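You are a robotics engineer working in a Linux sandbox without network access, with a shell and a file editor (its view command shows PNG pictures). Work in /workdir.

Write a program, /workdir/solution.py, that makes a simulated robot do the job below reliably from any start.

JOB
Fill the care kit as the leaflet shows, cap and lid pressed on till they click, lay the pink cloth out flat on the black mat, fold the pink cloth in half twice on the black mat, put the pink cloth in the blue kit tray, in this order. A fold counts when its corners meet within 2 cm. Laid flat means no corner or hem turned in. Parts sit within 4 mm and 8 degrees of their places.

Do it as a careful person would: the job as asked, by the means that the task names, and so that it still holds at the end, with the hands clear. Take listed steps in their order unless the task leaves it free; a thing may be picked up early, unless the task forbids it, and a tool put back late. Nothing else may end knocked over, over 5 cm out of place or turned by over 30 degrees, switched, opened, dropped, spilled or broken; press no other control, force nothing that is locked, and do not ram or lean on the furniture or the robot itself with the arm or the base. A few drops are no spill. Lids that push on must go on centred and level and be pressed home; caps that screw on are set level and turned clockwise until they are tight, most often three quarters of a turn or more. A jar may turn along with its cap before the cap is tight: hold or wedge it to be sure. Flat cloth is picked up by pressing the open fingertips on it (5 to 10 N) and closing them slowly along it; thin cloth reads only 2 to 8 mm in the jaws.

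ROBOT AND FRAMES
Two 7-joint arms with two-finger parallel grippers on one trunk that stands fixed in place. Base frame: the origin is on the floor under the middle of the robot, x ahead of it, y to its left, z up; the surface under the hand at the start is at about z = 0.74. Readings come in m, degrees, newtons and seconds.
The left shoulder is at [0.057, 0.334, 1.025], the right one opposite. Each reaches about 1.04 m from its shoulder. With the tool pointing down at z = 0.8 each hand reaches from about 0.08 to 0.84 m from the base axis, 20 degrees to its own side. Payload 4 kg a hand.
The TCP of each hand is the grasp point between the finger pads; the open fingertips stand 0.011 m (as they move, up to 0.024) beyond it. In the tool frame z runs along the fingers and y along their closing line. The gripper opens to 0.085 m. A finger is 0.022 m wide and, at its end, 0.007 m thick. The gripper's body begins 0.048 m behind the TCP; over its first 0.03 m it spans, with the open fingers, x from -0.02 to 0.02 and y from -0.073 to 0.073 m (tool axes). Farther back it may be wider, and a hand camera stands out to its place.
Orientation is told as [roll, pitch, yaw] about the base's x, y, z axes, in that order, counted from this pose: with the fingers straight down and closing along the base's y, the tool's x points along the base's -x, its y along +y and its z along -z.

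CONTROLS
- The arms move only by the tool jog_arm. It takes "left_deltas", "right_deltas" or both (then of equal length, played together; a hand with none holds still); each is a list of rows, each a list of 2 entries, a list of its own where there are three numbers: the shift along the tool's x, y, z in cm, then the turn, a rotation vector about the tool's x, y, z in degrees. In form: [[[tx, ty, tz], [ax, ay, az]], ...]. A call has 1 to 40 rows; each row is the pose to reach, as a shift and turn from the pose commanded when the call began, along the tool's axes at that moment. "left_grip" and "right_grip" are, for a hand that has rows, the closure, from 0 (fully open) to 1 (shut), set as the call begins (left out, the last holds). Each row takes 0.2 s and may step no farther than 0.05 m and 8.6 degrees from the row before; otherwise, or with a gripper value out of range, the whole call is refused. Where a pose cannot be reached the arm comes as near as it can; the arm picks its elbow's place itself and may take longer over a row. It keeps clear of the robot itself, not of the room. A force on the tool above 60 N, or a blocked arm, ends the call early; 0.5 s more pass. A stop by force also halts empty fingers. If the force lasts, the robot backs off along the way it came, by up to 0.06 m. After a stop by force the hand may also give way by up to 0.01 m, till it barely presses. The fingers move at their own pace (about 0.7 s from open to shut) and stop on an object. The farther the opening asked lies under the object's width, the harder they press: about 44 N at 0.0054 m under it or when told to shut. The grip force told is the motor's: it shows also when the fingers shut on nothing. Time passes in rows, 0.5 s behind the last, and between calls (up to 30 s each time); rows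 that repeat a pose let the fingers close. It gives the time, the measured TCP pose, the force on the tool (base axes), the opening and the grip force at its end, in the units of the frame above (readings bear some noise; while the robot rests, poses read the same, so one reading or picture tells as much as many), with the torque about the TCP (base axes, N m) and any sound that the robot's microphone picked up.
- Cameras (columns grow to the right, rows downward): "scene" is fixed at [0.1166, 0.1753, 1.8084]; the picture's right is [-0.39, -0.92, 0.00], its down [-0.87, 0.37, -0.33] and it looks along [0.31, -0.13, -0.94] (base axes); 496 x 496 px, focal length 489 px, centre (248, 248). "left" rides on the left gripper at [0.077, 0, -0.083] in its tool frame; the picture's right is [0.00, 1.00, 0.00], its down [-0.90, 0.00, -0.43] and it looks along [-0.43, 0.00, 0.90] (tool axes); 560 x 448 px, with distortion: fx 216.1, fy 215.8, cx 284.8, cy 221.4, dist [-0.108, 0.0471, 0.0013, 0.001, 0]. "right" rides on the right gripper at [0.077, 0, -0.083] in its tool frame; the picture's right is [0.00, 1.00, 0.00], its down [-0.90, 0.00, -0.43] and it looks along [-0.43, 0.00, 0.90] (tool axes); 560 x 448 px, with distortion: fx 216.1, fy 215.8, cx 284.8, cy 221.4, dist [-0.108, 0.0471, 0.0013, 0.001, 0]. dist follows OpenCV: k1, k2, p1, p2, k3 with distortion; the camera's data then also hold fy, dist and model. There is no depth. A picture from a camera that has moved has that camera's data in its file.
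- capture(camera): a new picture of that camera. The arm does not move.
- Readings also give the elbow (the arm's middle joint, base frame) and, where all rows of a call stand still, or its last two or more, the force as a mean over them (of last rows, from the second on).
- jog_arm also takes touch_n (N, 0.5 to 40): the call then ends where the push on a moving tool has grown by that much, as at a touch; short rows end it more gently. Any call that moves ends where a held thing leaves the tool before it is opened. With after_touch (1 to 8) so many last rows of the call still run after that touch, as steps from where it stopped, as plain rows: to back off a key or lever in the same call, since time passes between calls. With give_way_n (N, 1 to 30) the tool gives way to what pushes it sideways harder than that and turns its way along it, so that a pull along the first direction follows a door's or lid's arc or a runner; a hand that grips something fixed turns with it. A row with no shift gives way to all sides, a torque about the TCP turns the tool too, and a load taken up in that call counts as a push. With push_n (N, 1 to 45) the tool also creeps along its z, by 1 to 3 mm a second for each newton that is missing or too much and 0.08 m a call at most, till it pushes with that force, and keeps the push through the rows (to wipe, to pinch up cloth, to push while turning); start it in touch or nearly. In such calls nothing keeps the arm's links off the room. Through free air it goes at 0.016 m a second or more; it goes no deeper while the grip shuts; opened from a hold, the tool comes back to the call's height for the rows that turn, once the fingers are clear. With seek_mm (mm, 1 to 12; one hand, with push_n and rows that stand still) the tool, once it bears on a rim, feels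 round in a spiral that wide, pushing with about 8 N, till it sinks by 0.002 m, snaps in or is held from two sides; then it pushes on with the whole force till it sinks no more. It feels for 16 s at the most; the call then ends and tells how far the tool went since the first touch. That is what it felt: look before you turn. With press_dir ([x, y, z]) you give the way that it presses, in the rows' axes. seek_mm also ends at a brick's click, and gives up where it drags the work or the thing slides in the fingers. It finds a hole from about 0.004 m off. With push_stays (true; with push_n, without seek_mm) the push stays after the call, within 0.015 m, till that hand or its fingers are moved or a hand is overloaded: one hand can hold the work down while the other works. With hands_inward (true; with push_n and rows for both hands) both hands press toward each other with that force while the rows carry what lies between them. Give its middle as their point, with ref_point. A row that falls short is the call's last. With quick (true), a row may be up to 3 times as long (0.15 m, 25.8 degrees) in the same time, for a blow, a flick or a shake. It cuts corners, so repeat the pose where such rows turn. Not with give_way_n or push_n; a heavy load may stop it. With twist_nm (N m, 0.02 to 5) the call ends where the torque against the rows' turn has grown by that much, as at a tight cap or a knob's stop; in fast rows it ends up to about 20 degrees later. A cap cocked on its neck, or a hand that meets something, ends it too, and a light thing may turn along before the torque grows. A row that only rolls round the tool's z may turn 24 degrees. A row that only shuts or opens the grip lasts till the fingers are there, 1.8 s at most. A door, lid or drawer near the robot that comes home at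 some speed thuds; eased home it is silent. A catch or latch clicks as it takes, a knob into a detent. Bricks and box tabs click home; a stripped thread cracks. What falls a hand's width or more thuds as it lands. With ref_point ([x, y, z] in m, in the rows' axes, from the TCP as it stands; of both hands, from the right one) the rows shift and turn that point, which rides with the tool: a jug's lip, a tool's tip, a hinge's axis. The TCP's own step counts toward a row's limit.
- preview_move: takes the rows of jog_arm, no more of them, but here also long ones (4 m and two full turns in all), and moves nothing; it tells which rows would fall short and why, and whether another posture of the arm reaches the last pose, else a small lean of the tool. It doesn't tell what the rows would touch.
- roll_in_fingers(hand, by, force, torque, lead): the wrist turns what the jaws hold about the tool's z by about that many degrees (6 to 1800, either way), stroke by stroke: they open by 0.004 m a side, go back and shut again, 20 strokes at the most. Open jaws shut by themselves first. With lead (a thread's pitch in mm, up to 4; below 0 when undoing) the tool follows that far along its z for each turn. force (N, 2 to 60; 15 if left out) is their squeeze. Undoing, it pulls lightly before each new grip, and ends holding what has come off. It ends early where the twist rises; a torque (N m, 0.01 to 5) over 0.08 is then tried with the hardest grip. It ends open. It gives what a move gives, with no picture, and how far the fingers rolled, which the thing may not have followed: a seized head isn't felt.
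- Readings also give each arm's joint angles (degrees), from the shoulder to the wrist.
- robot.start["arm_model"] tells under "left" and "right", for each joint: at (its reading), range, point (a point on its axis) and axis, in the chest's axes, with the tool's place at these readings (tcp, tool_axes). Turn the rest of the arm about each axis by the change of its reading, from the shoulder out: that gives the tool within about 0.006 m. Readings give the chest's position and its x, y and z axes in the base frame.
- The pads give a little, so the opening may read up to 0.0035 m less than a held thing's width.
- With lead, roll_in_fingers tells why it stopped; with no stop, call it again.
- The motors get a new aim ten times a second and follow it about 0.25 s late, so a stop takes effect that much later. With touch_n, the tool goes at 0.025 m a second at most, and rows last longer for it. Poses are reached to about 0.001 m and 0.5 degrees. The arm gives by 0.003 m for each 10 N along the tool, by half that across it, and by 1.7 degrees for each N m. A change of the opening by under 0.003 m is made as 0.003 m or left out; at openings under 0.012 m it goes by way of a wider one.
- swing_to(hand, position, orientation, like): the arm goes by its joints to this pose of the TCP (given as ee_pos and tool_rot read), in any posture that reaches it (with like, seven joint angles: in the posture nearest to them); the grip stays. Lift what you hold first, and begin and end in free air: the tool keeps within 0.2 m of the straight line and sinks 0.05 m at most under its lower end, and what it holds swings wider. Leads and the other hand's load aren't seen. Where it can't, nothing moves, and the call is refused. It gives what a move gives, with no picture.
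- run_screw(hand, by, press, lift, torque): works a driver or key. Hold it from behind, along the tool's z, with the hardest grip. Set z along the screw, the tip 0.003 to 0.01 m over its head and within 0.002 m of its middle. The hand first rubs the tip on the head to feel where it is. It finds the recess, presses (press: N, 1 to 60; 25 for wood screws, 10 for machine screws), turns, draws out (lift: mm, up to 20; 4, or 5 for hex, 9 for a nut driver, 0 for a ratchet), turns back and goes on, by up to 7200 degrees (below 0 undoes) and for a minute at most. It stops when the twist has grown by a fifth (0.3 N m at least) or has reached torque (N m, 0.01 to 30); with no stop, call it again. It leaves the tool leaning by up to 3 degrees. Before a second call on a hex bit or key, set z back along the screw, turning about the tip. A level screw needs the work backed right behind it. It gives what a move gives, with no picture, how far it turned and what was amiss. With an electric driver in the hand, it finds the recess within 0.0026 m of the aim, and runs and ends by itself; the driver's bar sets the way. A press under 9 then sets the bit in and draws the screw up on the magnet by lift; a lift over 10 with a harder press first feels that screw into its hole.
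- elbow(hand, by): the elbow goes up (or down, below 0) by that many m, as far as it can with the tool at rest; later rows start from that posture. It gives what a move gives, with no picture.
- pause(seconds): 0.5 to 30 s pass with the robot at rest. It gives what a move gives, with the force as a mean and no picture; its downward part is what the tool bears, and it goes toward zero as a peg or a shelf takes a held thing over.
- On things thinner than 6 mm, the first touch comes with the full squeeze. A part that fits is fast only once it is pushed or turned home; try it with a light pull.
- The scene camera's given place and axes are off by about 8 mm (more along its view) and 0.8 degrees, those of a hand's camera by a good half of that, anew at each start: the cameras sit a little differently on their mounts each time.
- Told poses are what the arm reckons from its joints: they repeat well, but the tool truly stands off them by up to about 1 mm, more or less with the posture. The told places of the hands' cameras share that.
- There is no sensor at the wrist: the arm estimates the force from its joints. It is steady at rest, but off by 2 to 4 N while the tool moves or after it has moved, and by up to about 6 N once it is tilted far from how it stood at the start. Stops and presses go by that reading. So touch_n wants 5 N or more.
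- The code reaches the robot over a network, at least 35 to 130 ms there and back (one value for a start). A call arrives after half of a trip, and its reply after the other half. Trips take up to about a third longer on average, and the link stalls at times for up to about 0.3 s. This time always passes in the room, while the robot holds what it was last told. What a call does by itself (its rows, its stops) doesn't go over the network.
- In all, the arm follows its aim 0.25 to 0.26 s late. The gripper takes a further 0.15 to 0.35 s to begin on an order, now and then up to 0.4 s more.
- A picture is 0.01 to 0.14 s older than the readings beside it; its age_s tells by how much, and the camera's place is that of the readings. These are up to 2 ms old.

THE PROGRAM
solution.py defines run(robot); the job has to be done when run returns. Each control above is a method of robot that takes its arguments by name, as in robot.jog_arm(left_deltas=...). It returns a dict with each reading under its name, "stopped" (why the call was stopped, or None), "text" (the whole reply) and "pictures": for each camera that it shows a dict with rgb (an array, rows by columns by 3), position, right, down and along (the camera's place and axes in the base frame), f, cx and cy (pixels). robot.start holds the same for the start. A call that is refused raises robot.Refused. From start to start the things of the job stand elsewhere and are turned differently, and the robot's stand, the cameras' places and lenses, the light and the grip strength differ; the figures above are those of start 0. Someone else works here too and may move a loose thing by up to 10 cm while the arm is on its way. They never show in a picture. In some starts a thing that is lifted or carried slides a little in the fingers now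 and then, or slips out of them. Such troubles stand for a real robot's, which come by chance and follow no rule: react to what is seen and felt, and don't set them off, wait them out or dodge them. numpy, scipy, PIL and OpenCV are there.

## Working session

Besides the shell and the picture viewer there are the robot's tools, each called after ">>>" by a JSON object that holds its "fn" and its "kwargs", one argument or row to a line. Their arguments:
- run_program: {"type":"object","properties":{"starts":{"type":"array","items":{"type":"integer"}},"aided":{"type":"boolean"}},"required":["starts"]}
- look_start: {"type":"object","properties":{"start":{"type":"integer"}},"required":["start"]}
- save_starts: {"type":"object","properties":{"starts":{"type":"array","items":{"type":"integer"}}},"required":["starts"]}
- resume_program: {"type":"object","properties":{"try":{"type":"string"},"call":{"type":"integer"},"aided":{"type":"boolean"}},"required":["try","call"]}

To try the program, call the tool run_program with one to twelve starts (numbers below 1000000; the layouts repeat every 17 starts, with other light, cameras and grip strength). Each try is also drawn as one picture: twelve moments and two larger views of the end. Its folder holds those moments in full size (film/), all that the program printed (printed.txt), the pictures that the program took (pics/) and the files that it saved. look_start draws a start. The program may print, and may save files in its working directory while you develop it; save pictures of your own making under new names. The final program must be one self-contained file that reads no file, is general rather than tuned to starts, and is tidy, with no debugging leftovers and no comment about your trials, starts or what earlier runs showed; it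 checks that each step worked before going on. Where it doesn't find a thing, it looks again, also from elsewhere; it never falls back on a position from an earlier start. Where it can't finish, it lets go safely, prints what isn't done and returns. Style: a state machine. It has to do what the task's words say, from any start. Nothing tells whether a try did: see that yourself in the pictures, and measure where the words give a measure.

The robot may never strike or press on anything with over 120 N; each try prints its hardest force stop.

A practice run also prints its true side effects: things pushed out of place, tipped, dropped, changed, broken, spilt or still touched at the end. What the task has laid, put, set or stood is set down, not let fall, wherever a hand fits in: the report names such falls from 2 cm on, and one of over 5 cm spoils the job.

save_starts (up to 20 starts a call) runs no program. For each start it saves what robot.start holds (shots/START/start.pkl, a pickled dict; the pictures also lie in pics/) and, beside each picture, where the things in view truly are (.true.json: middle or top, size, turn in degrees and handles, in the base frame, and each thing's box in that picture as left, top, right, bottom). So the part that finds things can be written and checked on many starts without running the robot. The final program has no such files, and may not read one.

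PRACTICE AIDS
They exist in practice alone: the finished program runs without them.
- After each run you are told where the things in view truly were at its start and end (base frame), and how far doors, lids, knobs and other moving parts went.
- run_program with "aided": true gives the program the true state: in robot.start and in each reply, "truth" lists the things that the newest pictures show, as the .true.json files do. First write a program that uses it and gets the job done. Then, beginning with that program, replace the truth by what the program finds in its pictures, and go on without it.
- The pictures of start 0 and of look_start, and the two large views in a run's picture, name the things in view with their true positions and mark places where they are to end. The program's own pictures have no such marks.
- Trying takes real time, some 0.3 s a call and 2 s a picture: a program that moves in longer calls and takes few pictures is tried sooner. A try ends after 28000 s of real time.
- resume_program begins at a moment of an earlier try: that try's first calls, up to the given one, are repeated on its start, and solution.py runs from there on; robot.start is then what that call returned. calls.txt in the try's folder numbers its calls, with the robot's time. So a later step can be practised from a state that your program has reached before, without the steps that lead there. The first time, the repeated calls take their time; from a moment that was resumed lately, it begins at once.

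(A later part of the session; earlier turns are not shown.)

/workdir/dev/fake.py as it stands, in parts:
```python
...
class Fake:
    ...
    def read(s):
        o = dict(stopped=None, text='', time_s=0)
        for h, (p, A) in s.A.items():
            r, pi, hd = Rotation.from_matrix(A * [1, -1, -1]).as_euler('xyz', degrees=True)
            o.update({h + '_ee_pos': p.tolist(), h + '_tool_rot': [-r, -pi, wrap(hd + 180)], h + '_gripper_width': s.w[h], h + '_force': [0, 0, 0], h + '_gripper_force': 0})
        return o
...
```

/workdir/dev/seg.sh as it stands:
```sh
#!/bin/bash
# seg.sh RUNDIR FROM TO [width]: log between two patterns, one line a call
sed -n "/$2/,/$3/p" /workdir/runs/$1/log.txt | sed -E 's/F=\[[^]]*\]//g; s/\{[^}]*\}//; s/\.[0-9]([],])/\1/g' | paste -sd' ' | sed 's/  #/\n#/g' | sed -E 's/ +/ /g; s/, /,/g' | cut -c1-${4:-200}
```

View /workdir/v/m.png

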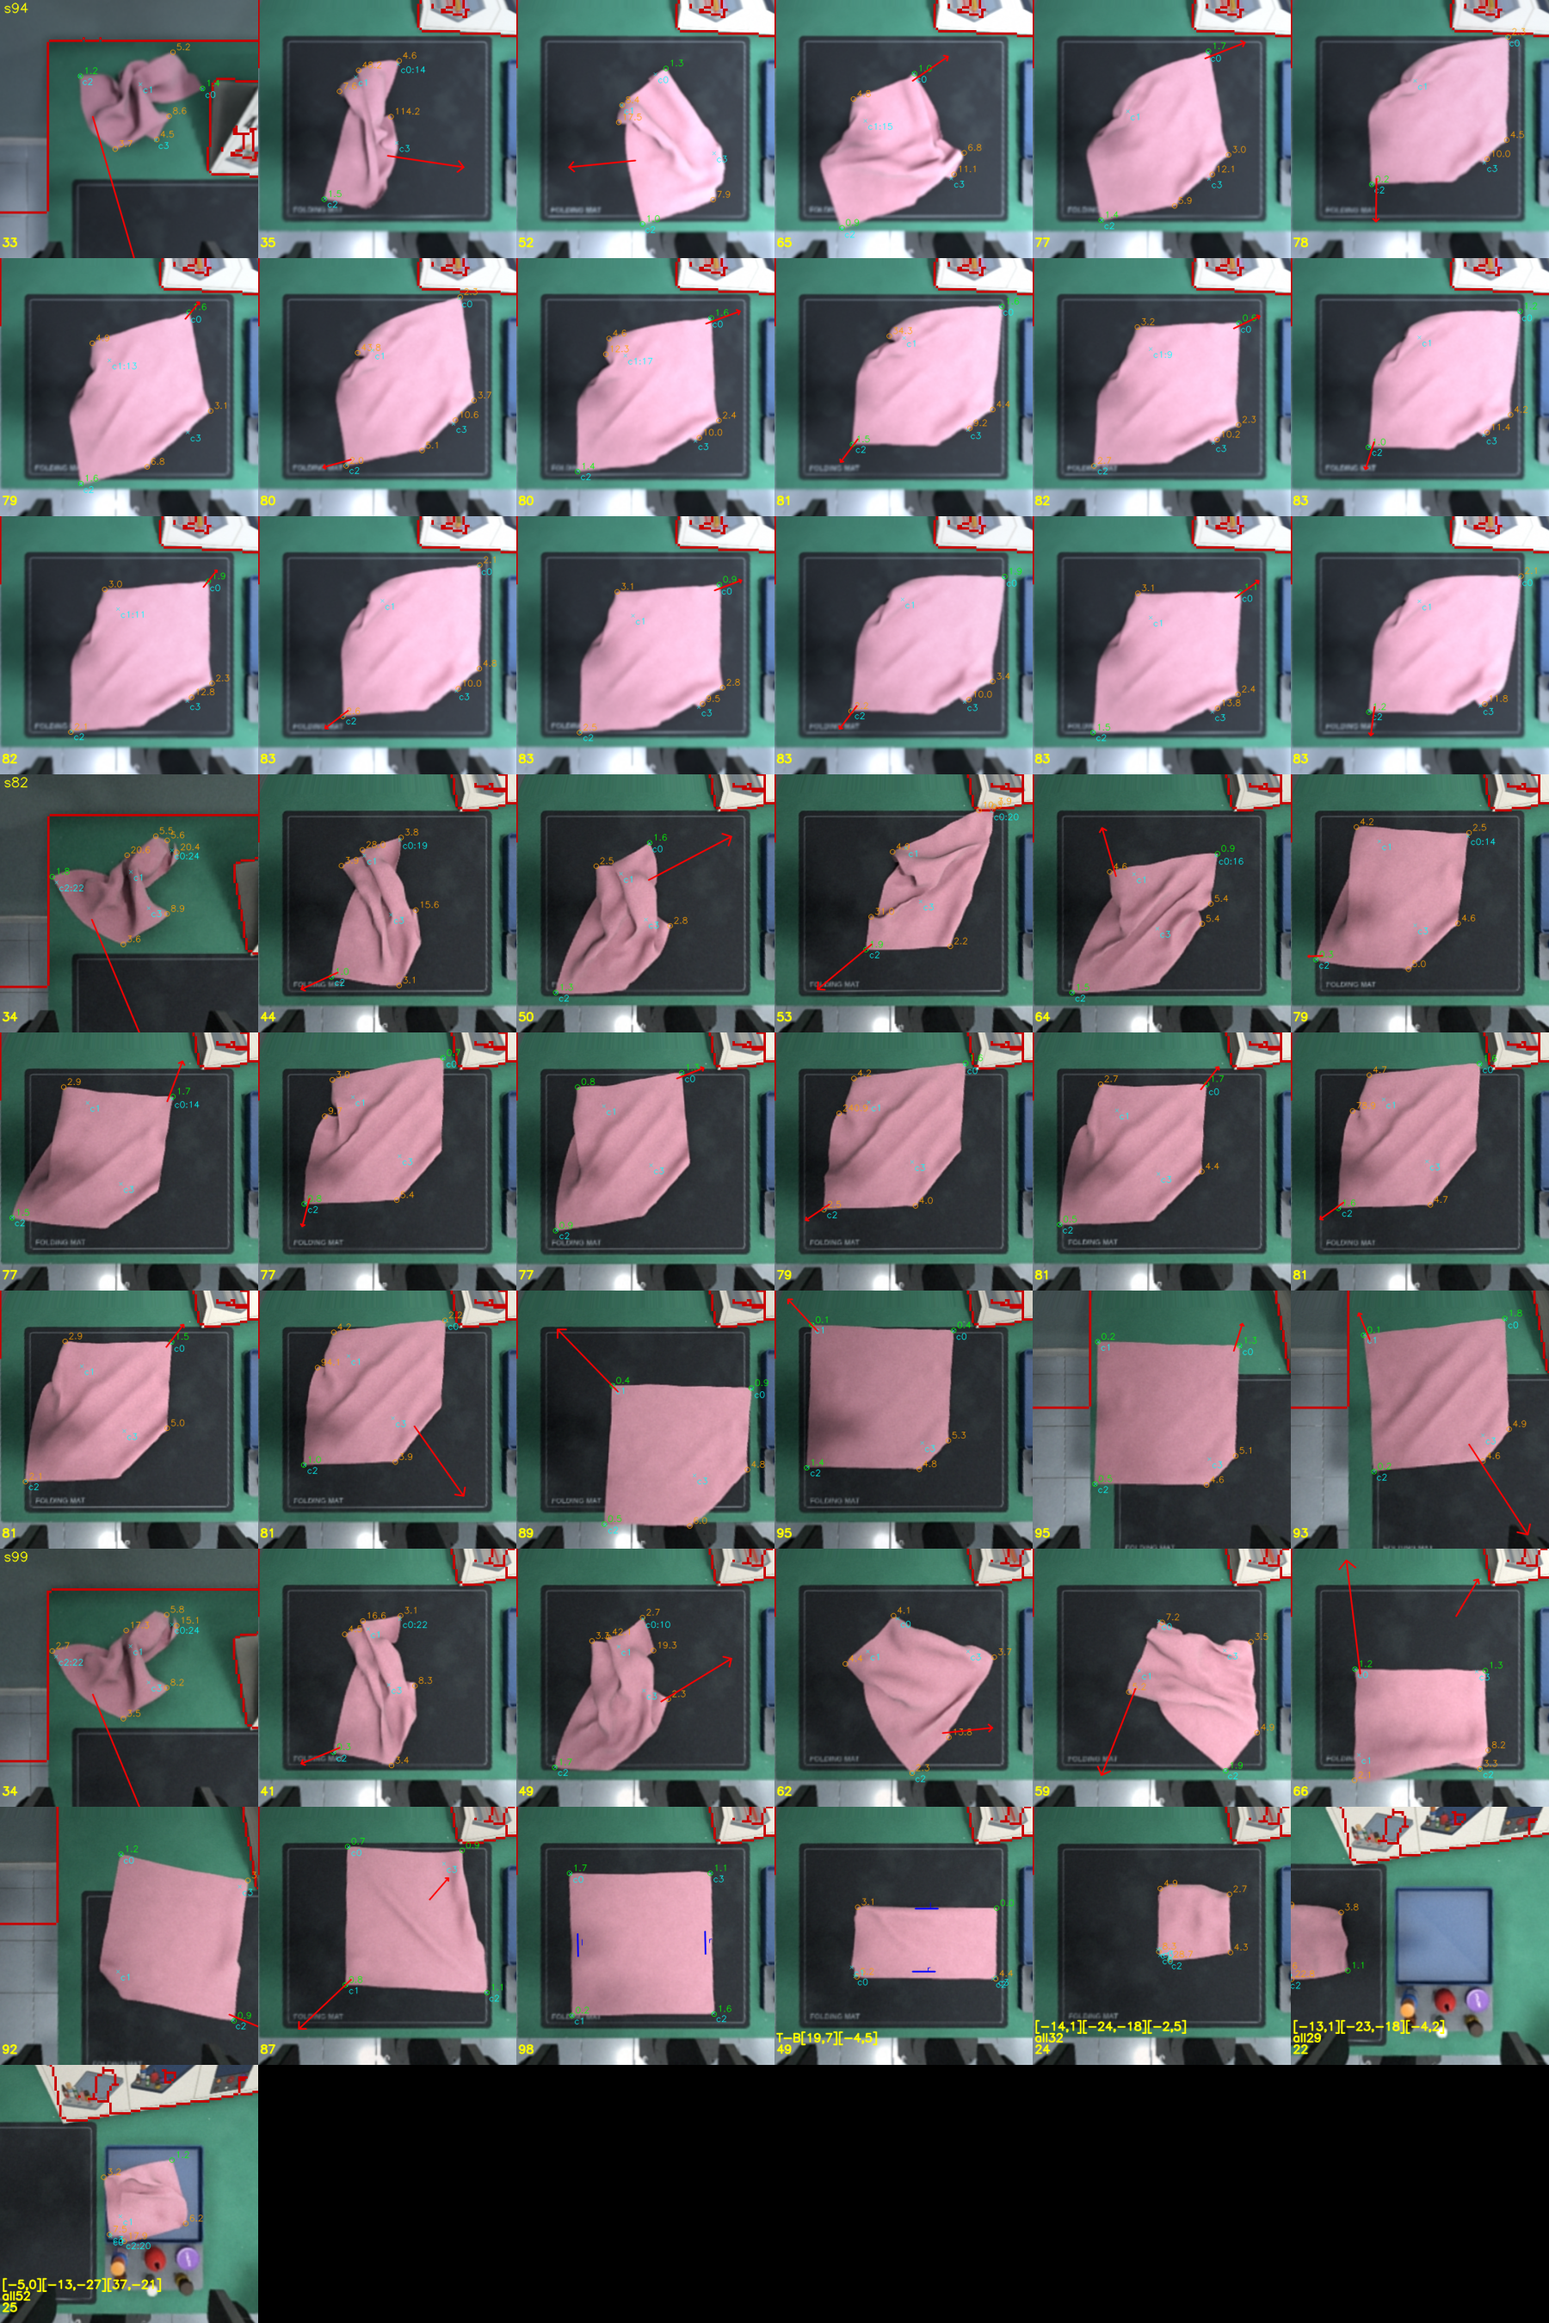

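```bash
cd /workdir && cat > /tmp/m5.py <<'EOF'
import sys,glob,re,cv2,numpy as np
no=sys.argv[1]; L=[]
for s in sys.argv[2].split(','):
    d=f'/workdir/runs/{no}_start{s}'; log=open(d+'/log.txt').read()
    n=int(re.findall(r'#(\d+) capture',log.split('STATE fold_once')[0])[-1])
    fs=sorted(glob.glob(d+'/dbg_*.png'),key=lambda f:int(re.findall(r'\d+',f)[-1]))
    fs=[f for f in fs if int(f[-7:-4])>=n][:3]
    row=[cv2.resize(cv2.imread(f)[50:490,50:490],(330,330),interpolation=cv2.INTER_AREA) for f in fs]
    while len(row)<3: row.append(np.zeros((330,330,3),np.uint8))
    cv2.putText(row[0],'s'+s,(4,14),0,.5,(0,255,255),1,cv2.LINE_AA)
    L.append(np.hstack(row))
while len(L)%2: L.append(np.zeros_like(L[0]))
cv2.imwrite('/workdir/v/m.png',np.vstack([np.hstack(L[i:i+2]) for i in range(0,len(L),2)]))
EOF
python3 /tmp/m5.py 091 68,71,72,76,77,84,85,88,93,99; for s in 68 71 99 88 76; do grep -A3 "STATE fold_once" runs/091_start$s/log.txt | grep corners; done; dev/seg.sh 091_start93 "STATE fold_twice" "REJECTED" 210
```

```text
    corners ('sides', [295, 295, 288, 291], 'diag', [406, 420])
    corners ('sides', [296, 294, 294, 298], 'diag', [421, 415])
    corners ('sides', [297, 296, 294, 294], 'diag', [418, 418])
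    corners ('sides', [295, 296, 294, 294], 'diag', [422, 412])
    corners ('sides', [297, 295, 295, 294], 'diag', [421, 414])
STATE fold_twice t=422.2 wall=1050 corners ('sides',[150,290,147,300],'diag',[331,329]) 
#225 t=425.3 l [680,280,984] [0,0,-179] w=85.2/0.0 cloth [[-90,-196,1],[-88,101,1],[-90,100,1],[-87,-194,14]] 0.51 
#226 t=431.2 r [500,31,832] [-0,2,-0] w=47.3/0.0 cloth [[-90,-196,1],[-88,101,1],[-90,100,1],[-87,-194,14]] 0.51 
#227 capture right lies_in True 
#228 capture right hem_shift -0.5 
#229 t=432.9 r [494,31,778] [-0,2,-0] w=47.3/0.1 cloth [[-90,-196,1],[-88,101,1],[-90,100,1],[-87,-194,14]] 0.51 
#230 t=435.8 r [495,32,763] [0,1,-0] w=48.5/3.1 cloth [[-91,-196,1],[-88,101,1],[-90,98,1],[-89,-190,14]] 0.51 
#231 t=436.6 r [494,31,763] [-0,1,-0] w=47.3/0.3 cloth [[-91,-196,1],[-88,101,1],[-91,98,1],[-89,-190,14]] 0.51 
#232 t=437.9 r [501,30,764] [-0,2,-0] w=47.3/0.7 cloth [[-91,-195,1],[-87,101,1],[-90,96,1],[-88,-189,14]] 0.5 
#233 capture right hem_shift -5.8 
#234 t=439.4 r [508,30,764] [-0,2,-0] w=47.3/0.4 cloth [[-91,-195,1],[-87,99,1],[-90,95,1],[-87,-187,15]] 0.49 
#235 capture right hem_shift -2.9 
#236 t=440.8 r [510,31,764] [-0,2,-0] w=47.3/0.4 cloth [[-91,-195,1],[-87,99,1],[-90,94,1],[-87,-186,14]] 0.49 
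#237 capture right hem_shift 0.1 
#238 t=443.1 r [499,31,765] [0,-28,-0] w=47.6/1.6 cloth [[-91,-195,1],[-87,99,1],[-90,94,1],[-86,-186,15]] 0.49 
#239 t=445.7 l [634,31,832] [-0,0,179] w=47.3/0.1 cloth [[-91,-195,1],[-87,99,1],[-90,94,1],[-86,-186,15]] 0.49 
#240 t=447.0 l [635,30,778] [-0,0,179] w=47.3/0.1 cloth [[-91,-195,1],[-87,99,1],[-90,94,1],[-86,-186,15]] 0.49 
#241 t=448.6 l [635,30,762] [0,0,179] w=47.6/1.1 cloth [[-91,-195,1],[-87,99,1],[-90,94,1],[-86,-186,15]] 0.49 
#242 t=450.2 l [636,29,763] [0,0,179] w=40.8/0.1 r [500,31,766] [-0,-28,-0] w=44.4/2.3 cloth [[-92,-192,1],[-85,96,1],[-86,92,1],[-87,-184,14]] 0.49 
#243 t=452.1 l [636,30,764] [0,0,179] w=36.4/1.4 r [499,28,767] [-0,-28,-0] w=34.8/2.6 cloth [[-89,-192,1],[-82,94,1],[-82,92,2],[-84,-184,14]] 0.49 
#244 t=453.4 l [636,29,764] [0,0,179] w=27.2/1.7 r [499,32,767] [0,-28,-0] w=27.2/0.7 cloth [[-89,-192,1],[-82,94,1],[-82,92,2],[-85,-181,14]] 0.49 
#245 t=455.1 l [636,29,764] [0,0,179] w=24.0/0.1 r [499,32,767] [0,-28,-0] w=21.9/2.1 cloth [[-89,-188,1],[-82,92,1],[-82,92,2],[-84,-178,14]] 0.47 
#246 t=456.8 l [636,29,765] [0,0,179] w=15.1/1.9 r [499,31,767] [0,-28,-0] w=17.2/0.0 cloth [[-89,-186,1],[-84,89,1],[-83,90,1],[-84,-175,14]] 0.47 
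#247 t=458.0 l [636,29,765] [0,0,179] w=11.6/3.0 r [498,32,767] [0,-28,-0] w=10.0/0.1 cloth [[-92,-180,1],[-82,89,1],[-81,90,1],[-87,-171,14]] 0.46 
#248 t=460.0 l [636,30,765] [0,0,179] w=2.4/3.0 r [498,33,769] [0,-28,-0] w=1.5/24.0 cloth [[-91,-171,1],[-84,81,1],[-83,82,1],[-86,-167,14]] 0.42 
#249 t=461.1 l [635,31,767] [0,0,179] w=2.0/2.0 r [498,31,770] [0,-28,-0] w=1.5/23.6 cloth [[-93,-168,1],[-85,77,1],[-85,80,1],[-87,-165,14]] 0.42 gather [('left',[-1,0,0],0,0.002),('right',[179,-28,0],0,0.0015
#250 t=462.4 l [635,30,765] [-0,0,179] w=13.6/0.0 r [497,30,767] [0,-28,-0] w=13.6/0.0 cloth [[-92,-167,1],[-85,78,1],[-85,81,1],[-87,-164,14]] 0.43 
#251 t=464.1 l [635,30,765] [0,-0,179] w=25.7/0.1 r [497,29,766] [-0,-28,-0] w=26.0/0.0 cloth [[-92,-167,1],[-85,78,1],[-85,81,1],[-87,-164,14]] 0.43 
#252 t=465.9 l [635,29,763] [0,-0,179] w=38.4/0.0 r [498,30,765] [-0,-28,-0] w=38.4/0.1 cloth [[-92,-167,1],[-85,78,1],[-85,81,1],[-87,-164,14]] 0.43 
#253 t=466.9 l [635,29,763] [0,-0,179] w=38.4/0.0 r [498,30,765] [-0,-28,-0] w=38.4/0.1 cloth [[-92,-167,1],[-85,78,1],[-85,81,1],[-87,-164,14]] 0.43 
#254 t=468.0 l [635,29,763] [0,-0,179] w=38.4/0.0 r [498,30,765] [-0,-28,-0] w=38.4/0.1 cloth [[-92,-167,1],[-85,78,1],[-85,81,1],[-87,-164,14]] 0.43 
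#255 t=469.6 l [635,30,817] [0,-0,179] w=38.4/0.0 r [498,30,819] [-0,-28,-0] w=38.4/0.0 cloth [[-92,-167,1],[-85,78,1],[-85,81,1],[-87,-165,14]] 0.43 
#256 t=475.8 r [401,-400,1049] [-0,20,-160] w=38.4/0.1 cloth [[-92,-167,1],[-85,78,1],[-85,81,1],[-87,-165,14]] 0.43 STATE inspect t=475.8 wall=1320 
#257 t=478.3 l [516,79,1066] [0,8,179] w=85.2/0.0 cloth [[-92,-167,1],[-85,78,1],[-85,81,1],[-87,-165,14]] 0.43 
#258 capture left NOTE 41 open 0.43 NOTE T-B[0,3][5,2] cloth_shape (0.0365,[([-93,-169],87,1.0),([54,-180],92,0.2),([63,79],90,0.4),([-86,82],86,1.1)]) is_rectangle (np.False_,[149,261],0.82) is_flat (False,155
```

View /workdir/v/m.png

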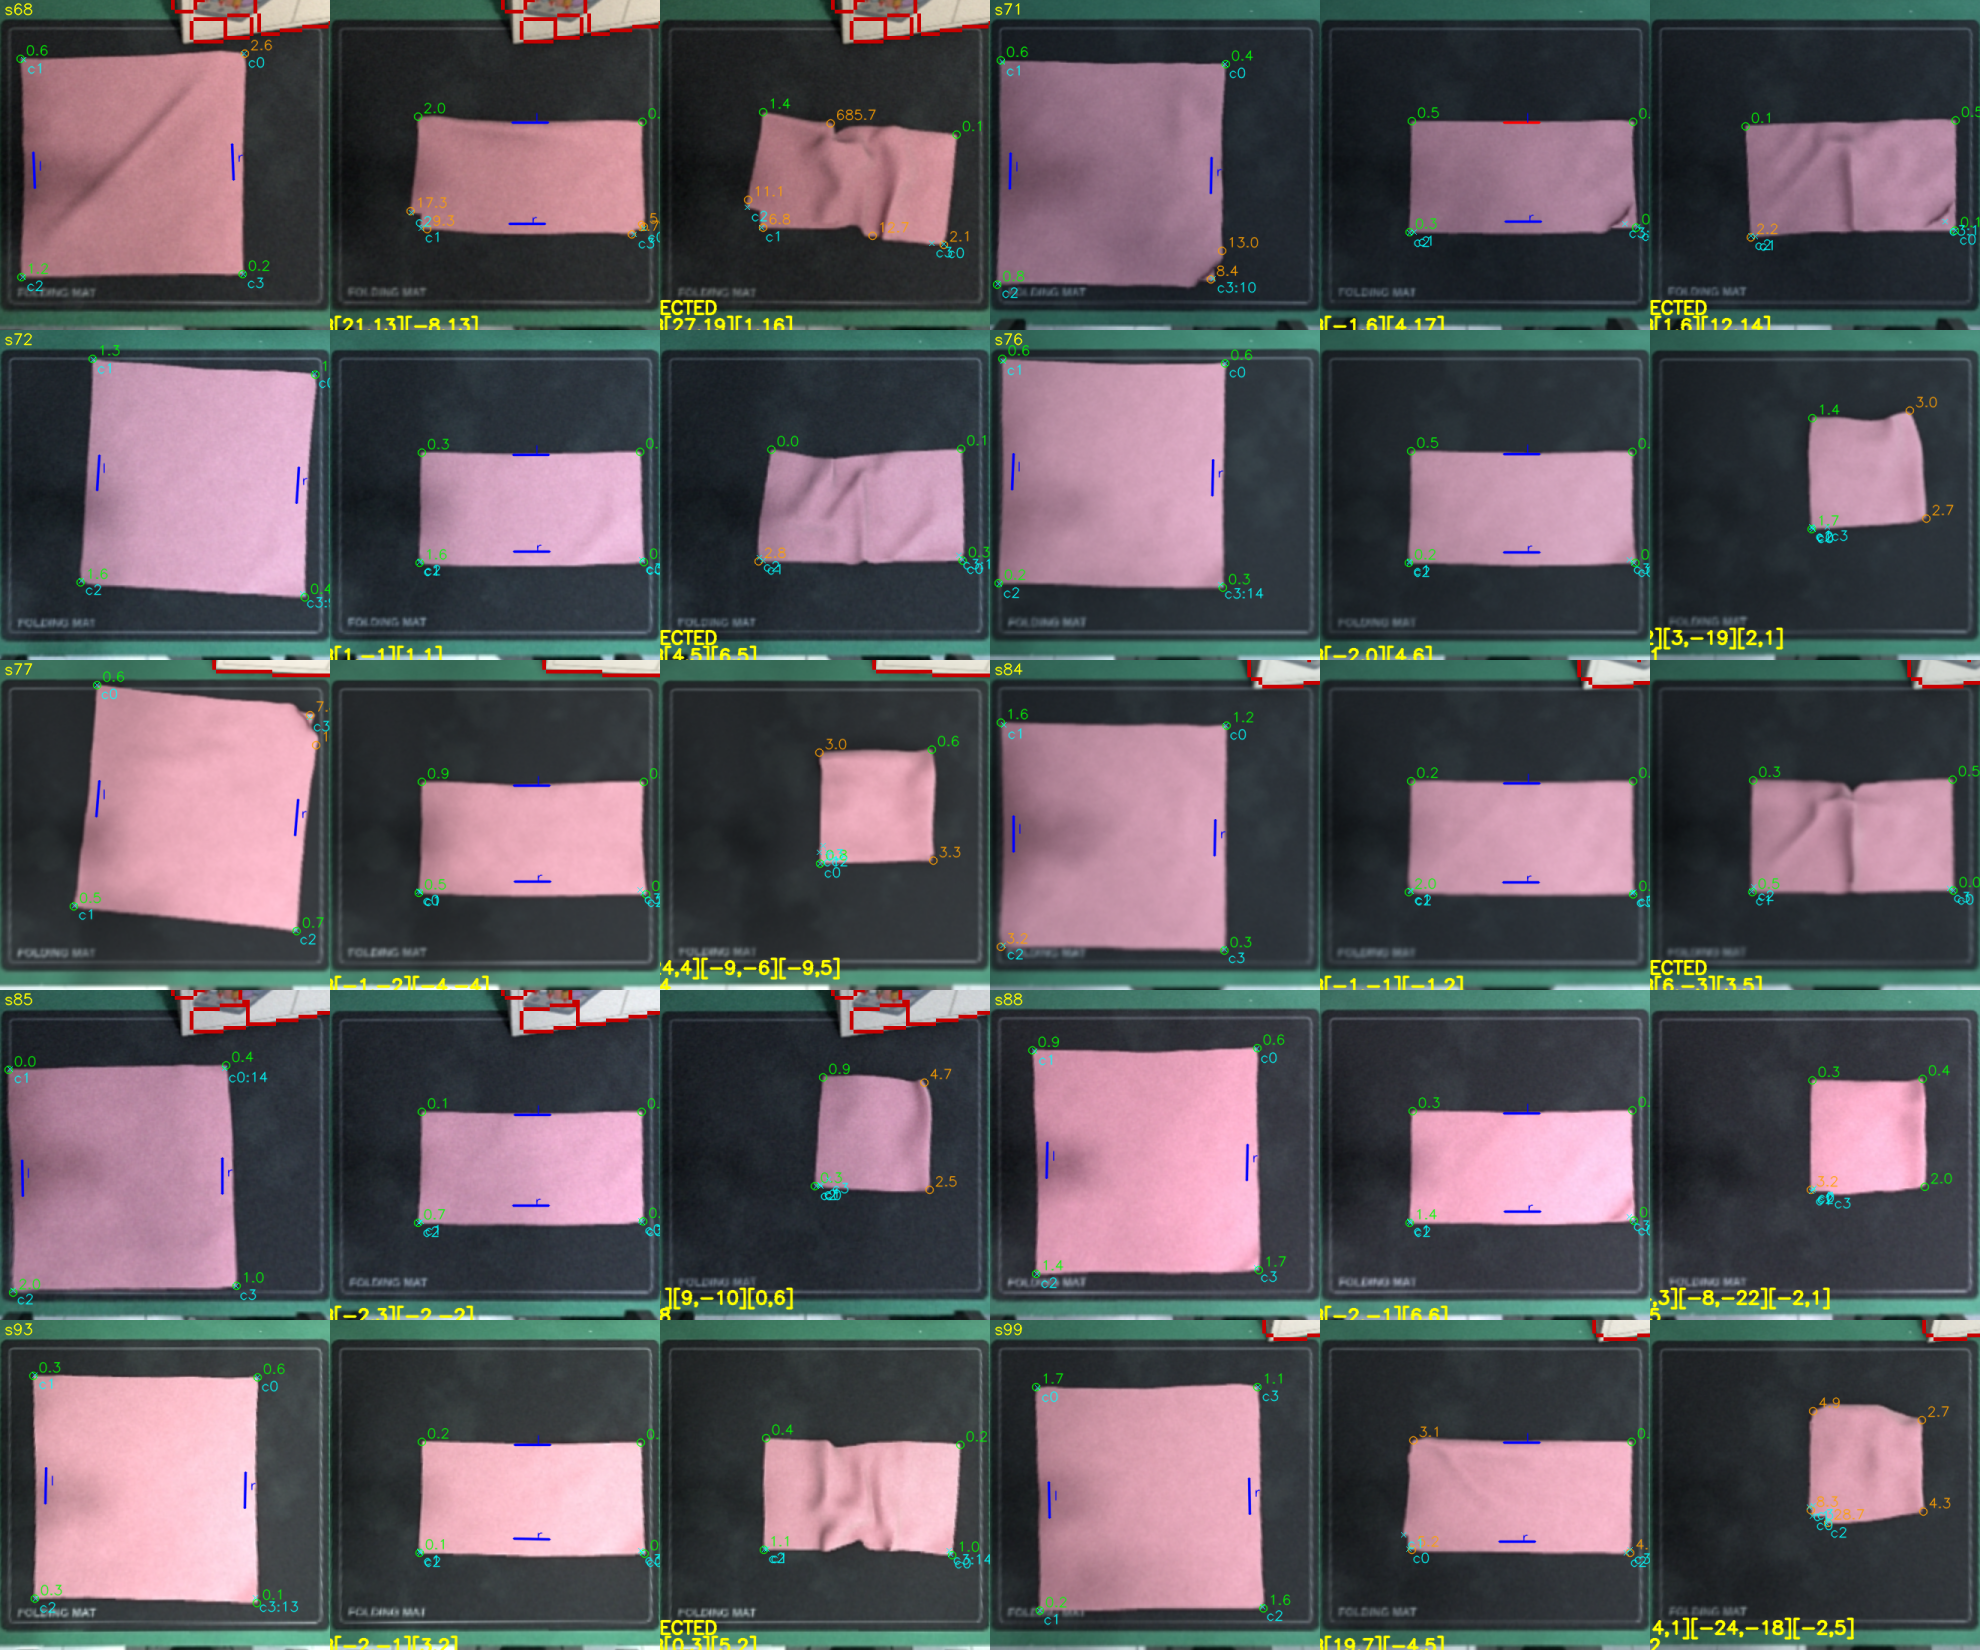

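```bash
cd /workdir; wc -l src/*.py; cat src/61_clothjob.py
```

```text
   91 src/00_head.py
  195 src/10_hands.py
  161 src/20_view.py
  182 src/30_kitsee.py
  254 src/40_cloth.py
  273 src/50_job.py
  272 src/60_clothmoves.py
  264 src/61_clothjob.py
   14 src/90_run.py
 1706 total


CLOTH_STEPS = ['lay the cloth flat', 'fold it in half', 'fold it in half again', 'put it in the tray']


class ClothJob(ClothMoves):
    """Lays the cloth flat, folds it twice and puts it in the tray."""

    def __init__(self, hands, kit):
        super().__init__(hands)
        self.kit = kit
        self.folds = 0
        self.least_lack, self.stalled = math.inf, 0  # the flattest that it has lain, and how many looks ago
        self.dragged_to = []
        self.steps_done = 0

    def undone(self):
        return CLOTH_STEPS[self.steps_done:]

    # ---- finding the mat and the cloth

    def begin(self):
        self.hands.move(right=[self.hands.pose['right'].at_least(OVER_PARTS + 0.05), REST['right']])
        return self.calibrate

    def find_mat(self):
        for spot in ((0.48, 0.2), (0.4, 0.05), (0.55, 0.35), (0.6, 0.1)):
            view = self.look_from('left', lookout('left', spot, 0.48, pitch=10))
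            self.mat = spot_mat(view)
            if self.mat:
                return view
        raise GiveUp('the mat is nowhere to be seen')

    def calibrate(self):
        """Finds how the left camera sits on its hand, and what stands behind the mat."""
        self.count('calibrate', 3)
        views = [self.find_mat()]
        ahead = azimuth('left', self.mat.origin)
        for x, y, height, heading, pitch in ((0, 0, 0.26, ahead + 90, 0), (-0.03, 0, 0.26, ahead - 90, 0),
                                             (0, 0, 0.42, 0, 8), (0.08, -0.1, 0.42, 0, 25), (0.12, 0.15, 0.42, 0, 28)):
            views.append(self.look_from('left', lookout('left', self.mat.world([x, y, 0]), height, heading, pitch)))
        self.mat, mount, share = align(MAT_OUTLINE, self.mat, views, self.hands.mounts['left'])
        if share < 0.6:
            return self.calibrate
        self.hands.mounts['left'] = mount
        self.room = Room(self.mat, views, self.kit)
        return self.inspect

    def inspect(self):
        """Looks at the cloth and decides what it needs next."""
        self.count('look at the cloth', 60)
        shape = self.look_at_cloth(TABLE + 0.001 * 2 ** self.folds)
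        on_mat = self.room.margin(shape.outline).min() > 0.002
        if self.folds == 2 and shape.is_rectangle(SIDE / 2 - 0.006, SIDE / 2):
            self.steps_done = 3
            return self.stow
        if self.folds and shape.is_rectangle(SIDE / 2, SIDE):
            self.steps_done = 2
            return self.fold_twice
        self.steps_done = 0
        if self.folds or shape.lack < self.least_lack - 0.006:
            self.folds, self.least_lack, self.stalled = 0, shape.lack, 0
        else:
            self.stalled += 1
        if shape.is_flat(0.011 if self.stalled < 3 else 0.02):
            self.steps_done = int(on_mat)
            return self.fold_once if on_mat else self.centre
        if self.stalled >= 8:
            return self.lift_and_lay
        if shape.area < 0.052:
            return self.draw_out
        if self.stalled in (2, 5) and shape.lack < 0.04:
            return self.iron
        return self.centre if self.stalled == 3 else self.smooth

    # ---- laying it flat

    def drag(self, options, otherwise=None):
        """Makes the cheapest drag that the hand has room for, of options (cost, start, end)."""
        def cost(option):
            return option[0] + 3 * sum(norm(option[1] - end) < 0.03 for end in self.dragged_to[-3:])

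        for _, start, end in sorted(options, key=cost):
            way = self.sliding_way(start, end)
            if way:
                self.dragged_to.append(end)
                self.slide(way)
                return self.inspect
        return otherwise or self.lift_and_lay

    def draw_out(self):
        """Draws a heap over the mat, so that the cloth trails out behind the fingertips.

        A fold that they press on stays creased, so they stand on a flat corner, or else on a long stretch of hem.
        """
        shape, options = self.shape, []
        ends = self.mat.world(grid(0.18, 0.02))
        ends = ends[(ends[:, 0] < self.mat.origin[0] + 0.15) & (self.room.margin(ends) > 0.012)]
        corners = [(0.5 * tip.flaw + 12 * ramp(tip.flaw, 2.3, 2.9), tip.inside, tip.inward) for tip in shape.tips]
        for doubt, start, inward in corners + [(3 + doubt, *hem) for doubt, *hem in shape.hems()]:
            way, length = unit(ends - start + 1e-9), norm(ends - start)
            outward = unit(unit(start - shape.middle) - 0.5 * inward)
            middles = shape.middle + way * np.maximum(length - 0.1, 0)[:, None]
            cost = (doubt + 5 * (1 - way @ outward) + 4 * ramp(length, 0.14, 0.0)
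                    + 25 * norm(middles - self.mat.world([-0.01, -0.02, 0])))
            options.append((cost.min(), start, ends[cost.argmin()]))
        return self.drag(options)

    def corner_drags(self, unrolling):
        """Outward drags of the corners, rated by where they leave the cloth and by how much they unroll of it.

        What is turned under sticks to the mat, so it rolls out as the rest is drawn away from it.
        """
        shape, options = self.shape, []
        rim, gaps = shape.shortfalls()
        missing = norm(gaps)
        slants, lengths = np.array(list(itertools.product(range(-40, 41, 10), np.arange(0.06 if self.stalled else 0.03, 0.25, 0.015)))).T
        for tip in shape.tips:
            ends = tip.inside - lengths[:, None] * np.array([spin(slant) @ tip.inward for slant in slants])
            moved, turns = shape.dragged(tip.inside, ends, rim)
            outline, _ = shape.dragged(tip.inside, ends, shape.outline[::20])
            rolled = 0.4 * ((moved - rim) * unit(gaps + 1e-9)).sum(-1)
            rolled = np.minimum(rolled, np.maximum(rolled, 0) * ramp(missing, 0.02, 0.04))
            left = np.maximum(missing + rolled, -0.01) * (missing > 0.009)
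            cost = (unrolling * (1000 * left.mean(1) + 500 * left.max(1))
                    + 300 * np.maximum(0.03 - self.room.margin(moved), 0).mean(1)
                    + 300 * (~self.room.on_table(outline, 0) | (self.room.gap(outline) < 0.005)).mean(1)
                    + 0.15 * np.abs(wrap(4 * (shape.whole.turn + turns)) / 4)
                    + 25 / (1 + self.stalled) * ramp(tip.flaw, 1.8, 3.3) + (slants / 35) ** 2)
            cost[~self.room.on_table(ends, 0.018)] = math.inf
            options += [(cost[k], tip.inside, ends[k]) for k in np.argsort(cost)[:6] if cost[k] < math.inf]
        return options

    def smooth(self):
        return self.drag(self.corner_drags(unrolling=True))

    def centre(self):
        return self.drag(self.corner_drags(unrolling=False))

    def iron(self):
        """What does not roll out may be curled up: strokes it down toward its place."""
        rim, gaps = self.shape.shortfalls()
        point, gap = max(zip(rim, gaps), key=lambda pair: norm(pair[1]))
        start = point - gap - 0.016 * unit(gap)
        ends = [start + length * unit(gap) for length in (0.06, 0.04, 0.02)]
        return self.drag([(-norm(end - start), start, end) for end in ends if self.room.on_table(end, 0.012)], self.centre)

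    def lift_and_lay(self):
        """What dragging does not undo falls open when the cloth hangs by two neighbouring corners."""
        self.count('lift the cloth', 8)
        shape, plans, self.least_lack = self.shape, [], math.inf
        for first, second in itertools.permutations([tip for tip in shape.tips if tip.angle < 130], 2):
            beyond = shape.share_beyond(first.point, second.point)
            if 0.17 < norm(second.point - first.point) < 0.32 and beyond < 0.3:
                holds = self.pair_holds(first, second)
                if holds:
                    plans.append((min(first.flaw, 5) + min(second.flaw, 5) + 10 * beyond
                                  + sum(hold.cost for hold in holds.values()) / 3, holds))
        if not plans:
            return self.draw_out
        self.shake_out(min(plans, key=lambda plan: plan[0])[1])
        return self.inspect

    # ---- folding it

    def fold_once(self):
        """Both hands lift the cloth by the ends of its middle line, so that the halves hang equally long."""
        near_right, far_right, far_left, near_left = self.shape.corners()
        # Wrinkles run along the longer diagonal, so a side's slack lies in its half toward that.
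        skew = np.clip((norm(far_right - near_left) - norm(far_left - near_right)) / 0.01, -0.6, 0.6)
        left, right = ((near + far) / 2 + unit(far - near) * share * max(0, SIDE - norm(far - near)) / 2
                       for near, far, share in ((near_left, far_left, -skew), (near_right, far_right, skew)))
        inward = {'left': unit(right - left), 'right': unit(left - right)}
        onward = np.cross(inward['right'], UP)
        holds = {hand: self.best_hold(hand, end + inward[hand] * 0.014, onward, RIDGE)
                 for hand, end in (('left', left), ('right', right))}
        if not all(holds.values()):
            return self.centre
        if not self.approach(holds):
            self.let_go(*holds)
            return self.inspect
        self.gather(holds := self.land(holds))
        for hand, other in itertools.permutations(holds):
            if self.holding(other) and not self.holding(hand):  # a ridge that is lifted runs on to the far hem
                self.hands.move(**{one: self.hands.pose[one].shifted(UP * 0.025) for one in holds}, step=0.012)
                self.hands.set_opening(RIDGE.opening, hand)
                self.gather(self.land({hand: replace(holds[hand], pose=holds[hand].pose.shifted(inward[hand] * 0.01))}))
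        if self.holding(*holds):
            self.folds = 1
            self.raise_ridge(0.04)
            self.trail(self.mat.world([0.04, -0.048, 0]), self.mat.way(0), 0.21 * self.mat.way(0), 0.025)
        else:
            self.let_go(*holds)
        return self.inspect

    def fold_twice(self):
        """Lifts the strip by its middle line too: the left hand at the first fold, the right at both open hems."""
        self.count('fold the cloth again', 5)
        near_right, far_right, far_left, near_left = self.shape.corners()
        back = np.cross(unit(near_left + far_left - near_right - far_right), UP)
        hem, fold = self.shape.hem(-back, (near_right + near_left) / 2), self.shape.hem(back, (far_right + far_left) / 2)
        self.hands.move(left=tips_at(self.mat.world([0.1, 0.2, 0.22]), 0))
        if not self.approach({'right': astride('right', hem, back, 2)}):
            self.let_go('right')
            return self.inspect
        right, left = self.stand_on_lower_hem(hem, back), astride('left', fold + back * 0.01, -back, 0)
        self.hover('left', left.pose, RIDGE.opening)
        holds = {**self.land({'left': left}), 'right': right}
        if self.gather(holds) and self.hands.opening('right') > TWO_LAYERS and self.draw_taut(right, back):
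            self.raise_ridge(0.04)
            if not self.leaves_cloth_at(self.hands.pose['right'].tip + back * 0.02):
                self.folds = 2  # a slant toward the first fold draws the slack out of the layer on the mat
                self.trail(self.mat.world([0.035, -0.125, 0]), self.mat.way(-90), 0.28 * self.mat.way(-73), 0.0)
                return self.inspect
            self.raise_ridge(0.008)
        self.spread(holds)
        return self.inspect

    # ---- putting it in the tray

    def stow(self):
        """Draws the folded cloth by its last fold over the tray's rim, so that its layers never hang free."""
        tries = self.count('put the cloth in the tray', 6)
        self.hands.move(left=REST['left'])
        self.kit.find_tray()
        near_right, far_right, *_ = self.shape.corners()
        tray, along = self.kit.tray, unit(far_right - near_right)
        inward = np.cross(UP, along)
        fold = self.shape.hem(-inward, (near_right + far_right) / 2)
        entered = self.room.in_tray(fold, 0.02)
        hold = self.best_hold('right', fold, inward, FLAP) or Hold(tips_at(at(fold, TABLE), bearing(along)), inward, FLAP)
        heading = hold.pose.heading + wrap(tray.turn - bearing(along))
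        if not self.approach({'right': hold}) or not self.pinch_flap(hold, max(0.007 - 0.002 * tries, 0.001) + 0.004 * entered):
            self.let_go('right')
            return self.check_stowed
        way = [at(self.hands.pose['right'].tip - inward * 0.005, TABLE + 0.03)] + [
            tray.world(COMPARTMENT + [0, y, z]) for y, z in ((0.144, 0.075), (-0.006, 0.075), (-0.041, 0.04), (-0.066, 0.011))]
        self.hands.move(right=[tips_at(point, heading) for point in way[:1] + way[1 + 2 * entered:]], step=0.015)
        self.let_go('right')
        return self.check_stowed

    def check_stowed(self):
        shape = self.look_at_cloth(TABLE + 0.008, self.mat.local(self.kit.tray.world(COMPARTMENT + [0, 0.05, 0]))[:2])
        return self.finish if self.room.in_tray(shape.outline, -0.004).all() else self.stow

    def finish(self):
        self.hands.move(left=REST['left'])

    def recover(self):
        """Trails what is still held down onto the mat, lets go and clears the hands away."""
        poses = dict(self.hands.pose)
        held = [hand for hand in poses if 0.0003 < self.hands.opening(hand) < 0.012 and poses[hand].tip[2] > TABLE + 0.05]
        if held:
            middle = np.mean([poses[hand].tip for hand in held], 0)
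            for x, sink in ((-0.1, 0), (0.05, middle[2] - TABLE - 0.012)):
                shift = [self.mat.origin[0] + x - middle[0], 0, 0]
                self.hands.move(**{hand: tips_at(poses[hand].tip + shift - UP * sink, poses[hand].heading)
                                   for hand in held}, step=0.025)
        self.hands.set_opening(0.04, 'left', 'right')
        for hand in ('left', 'right'):
            self.hands.move(**{hand: self.hands.pose[hand].at_least(OVER_PARTS + 0.05)})
        for hand in ('right', 'left'):
            self.hands.swing(hand, REST[hand])
        return self.inspect
```

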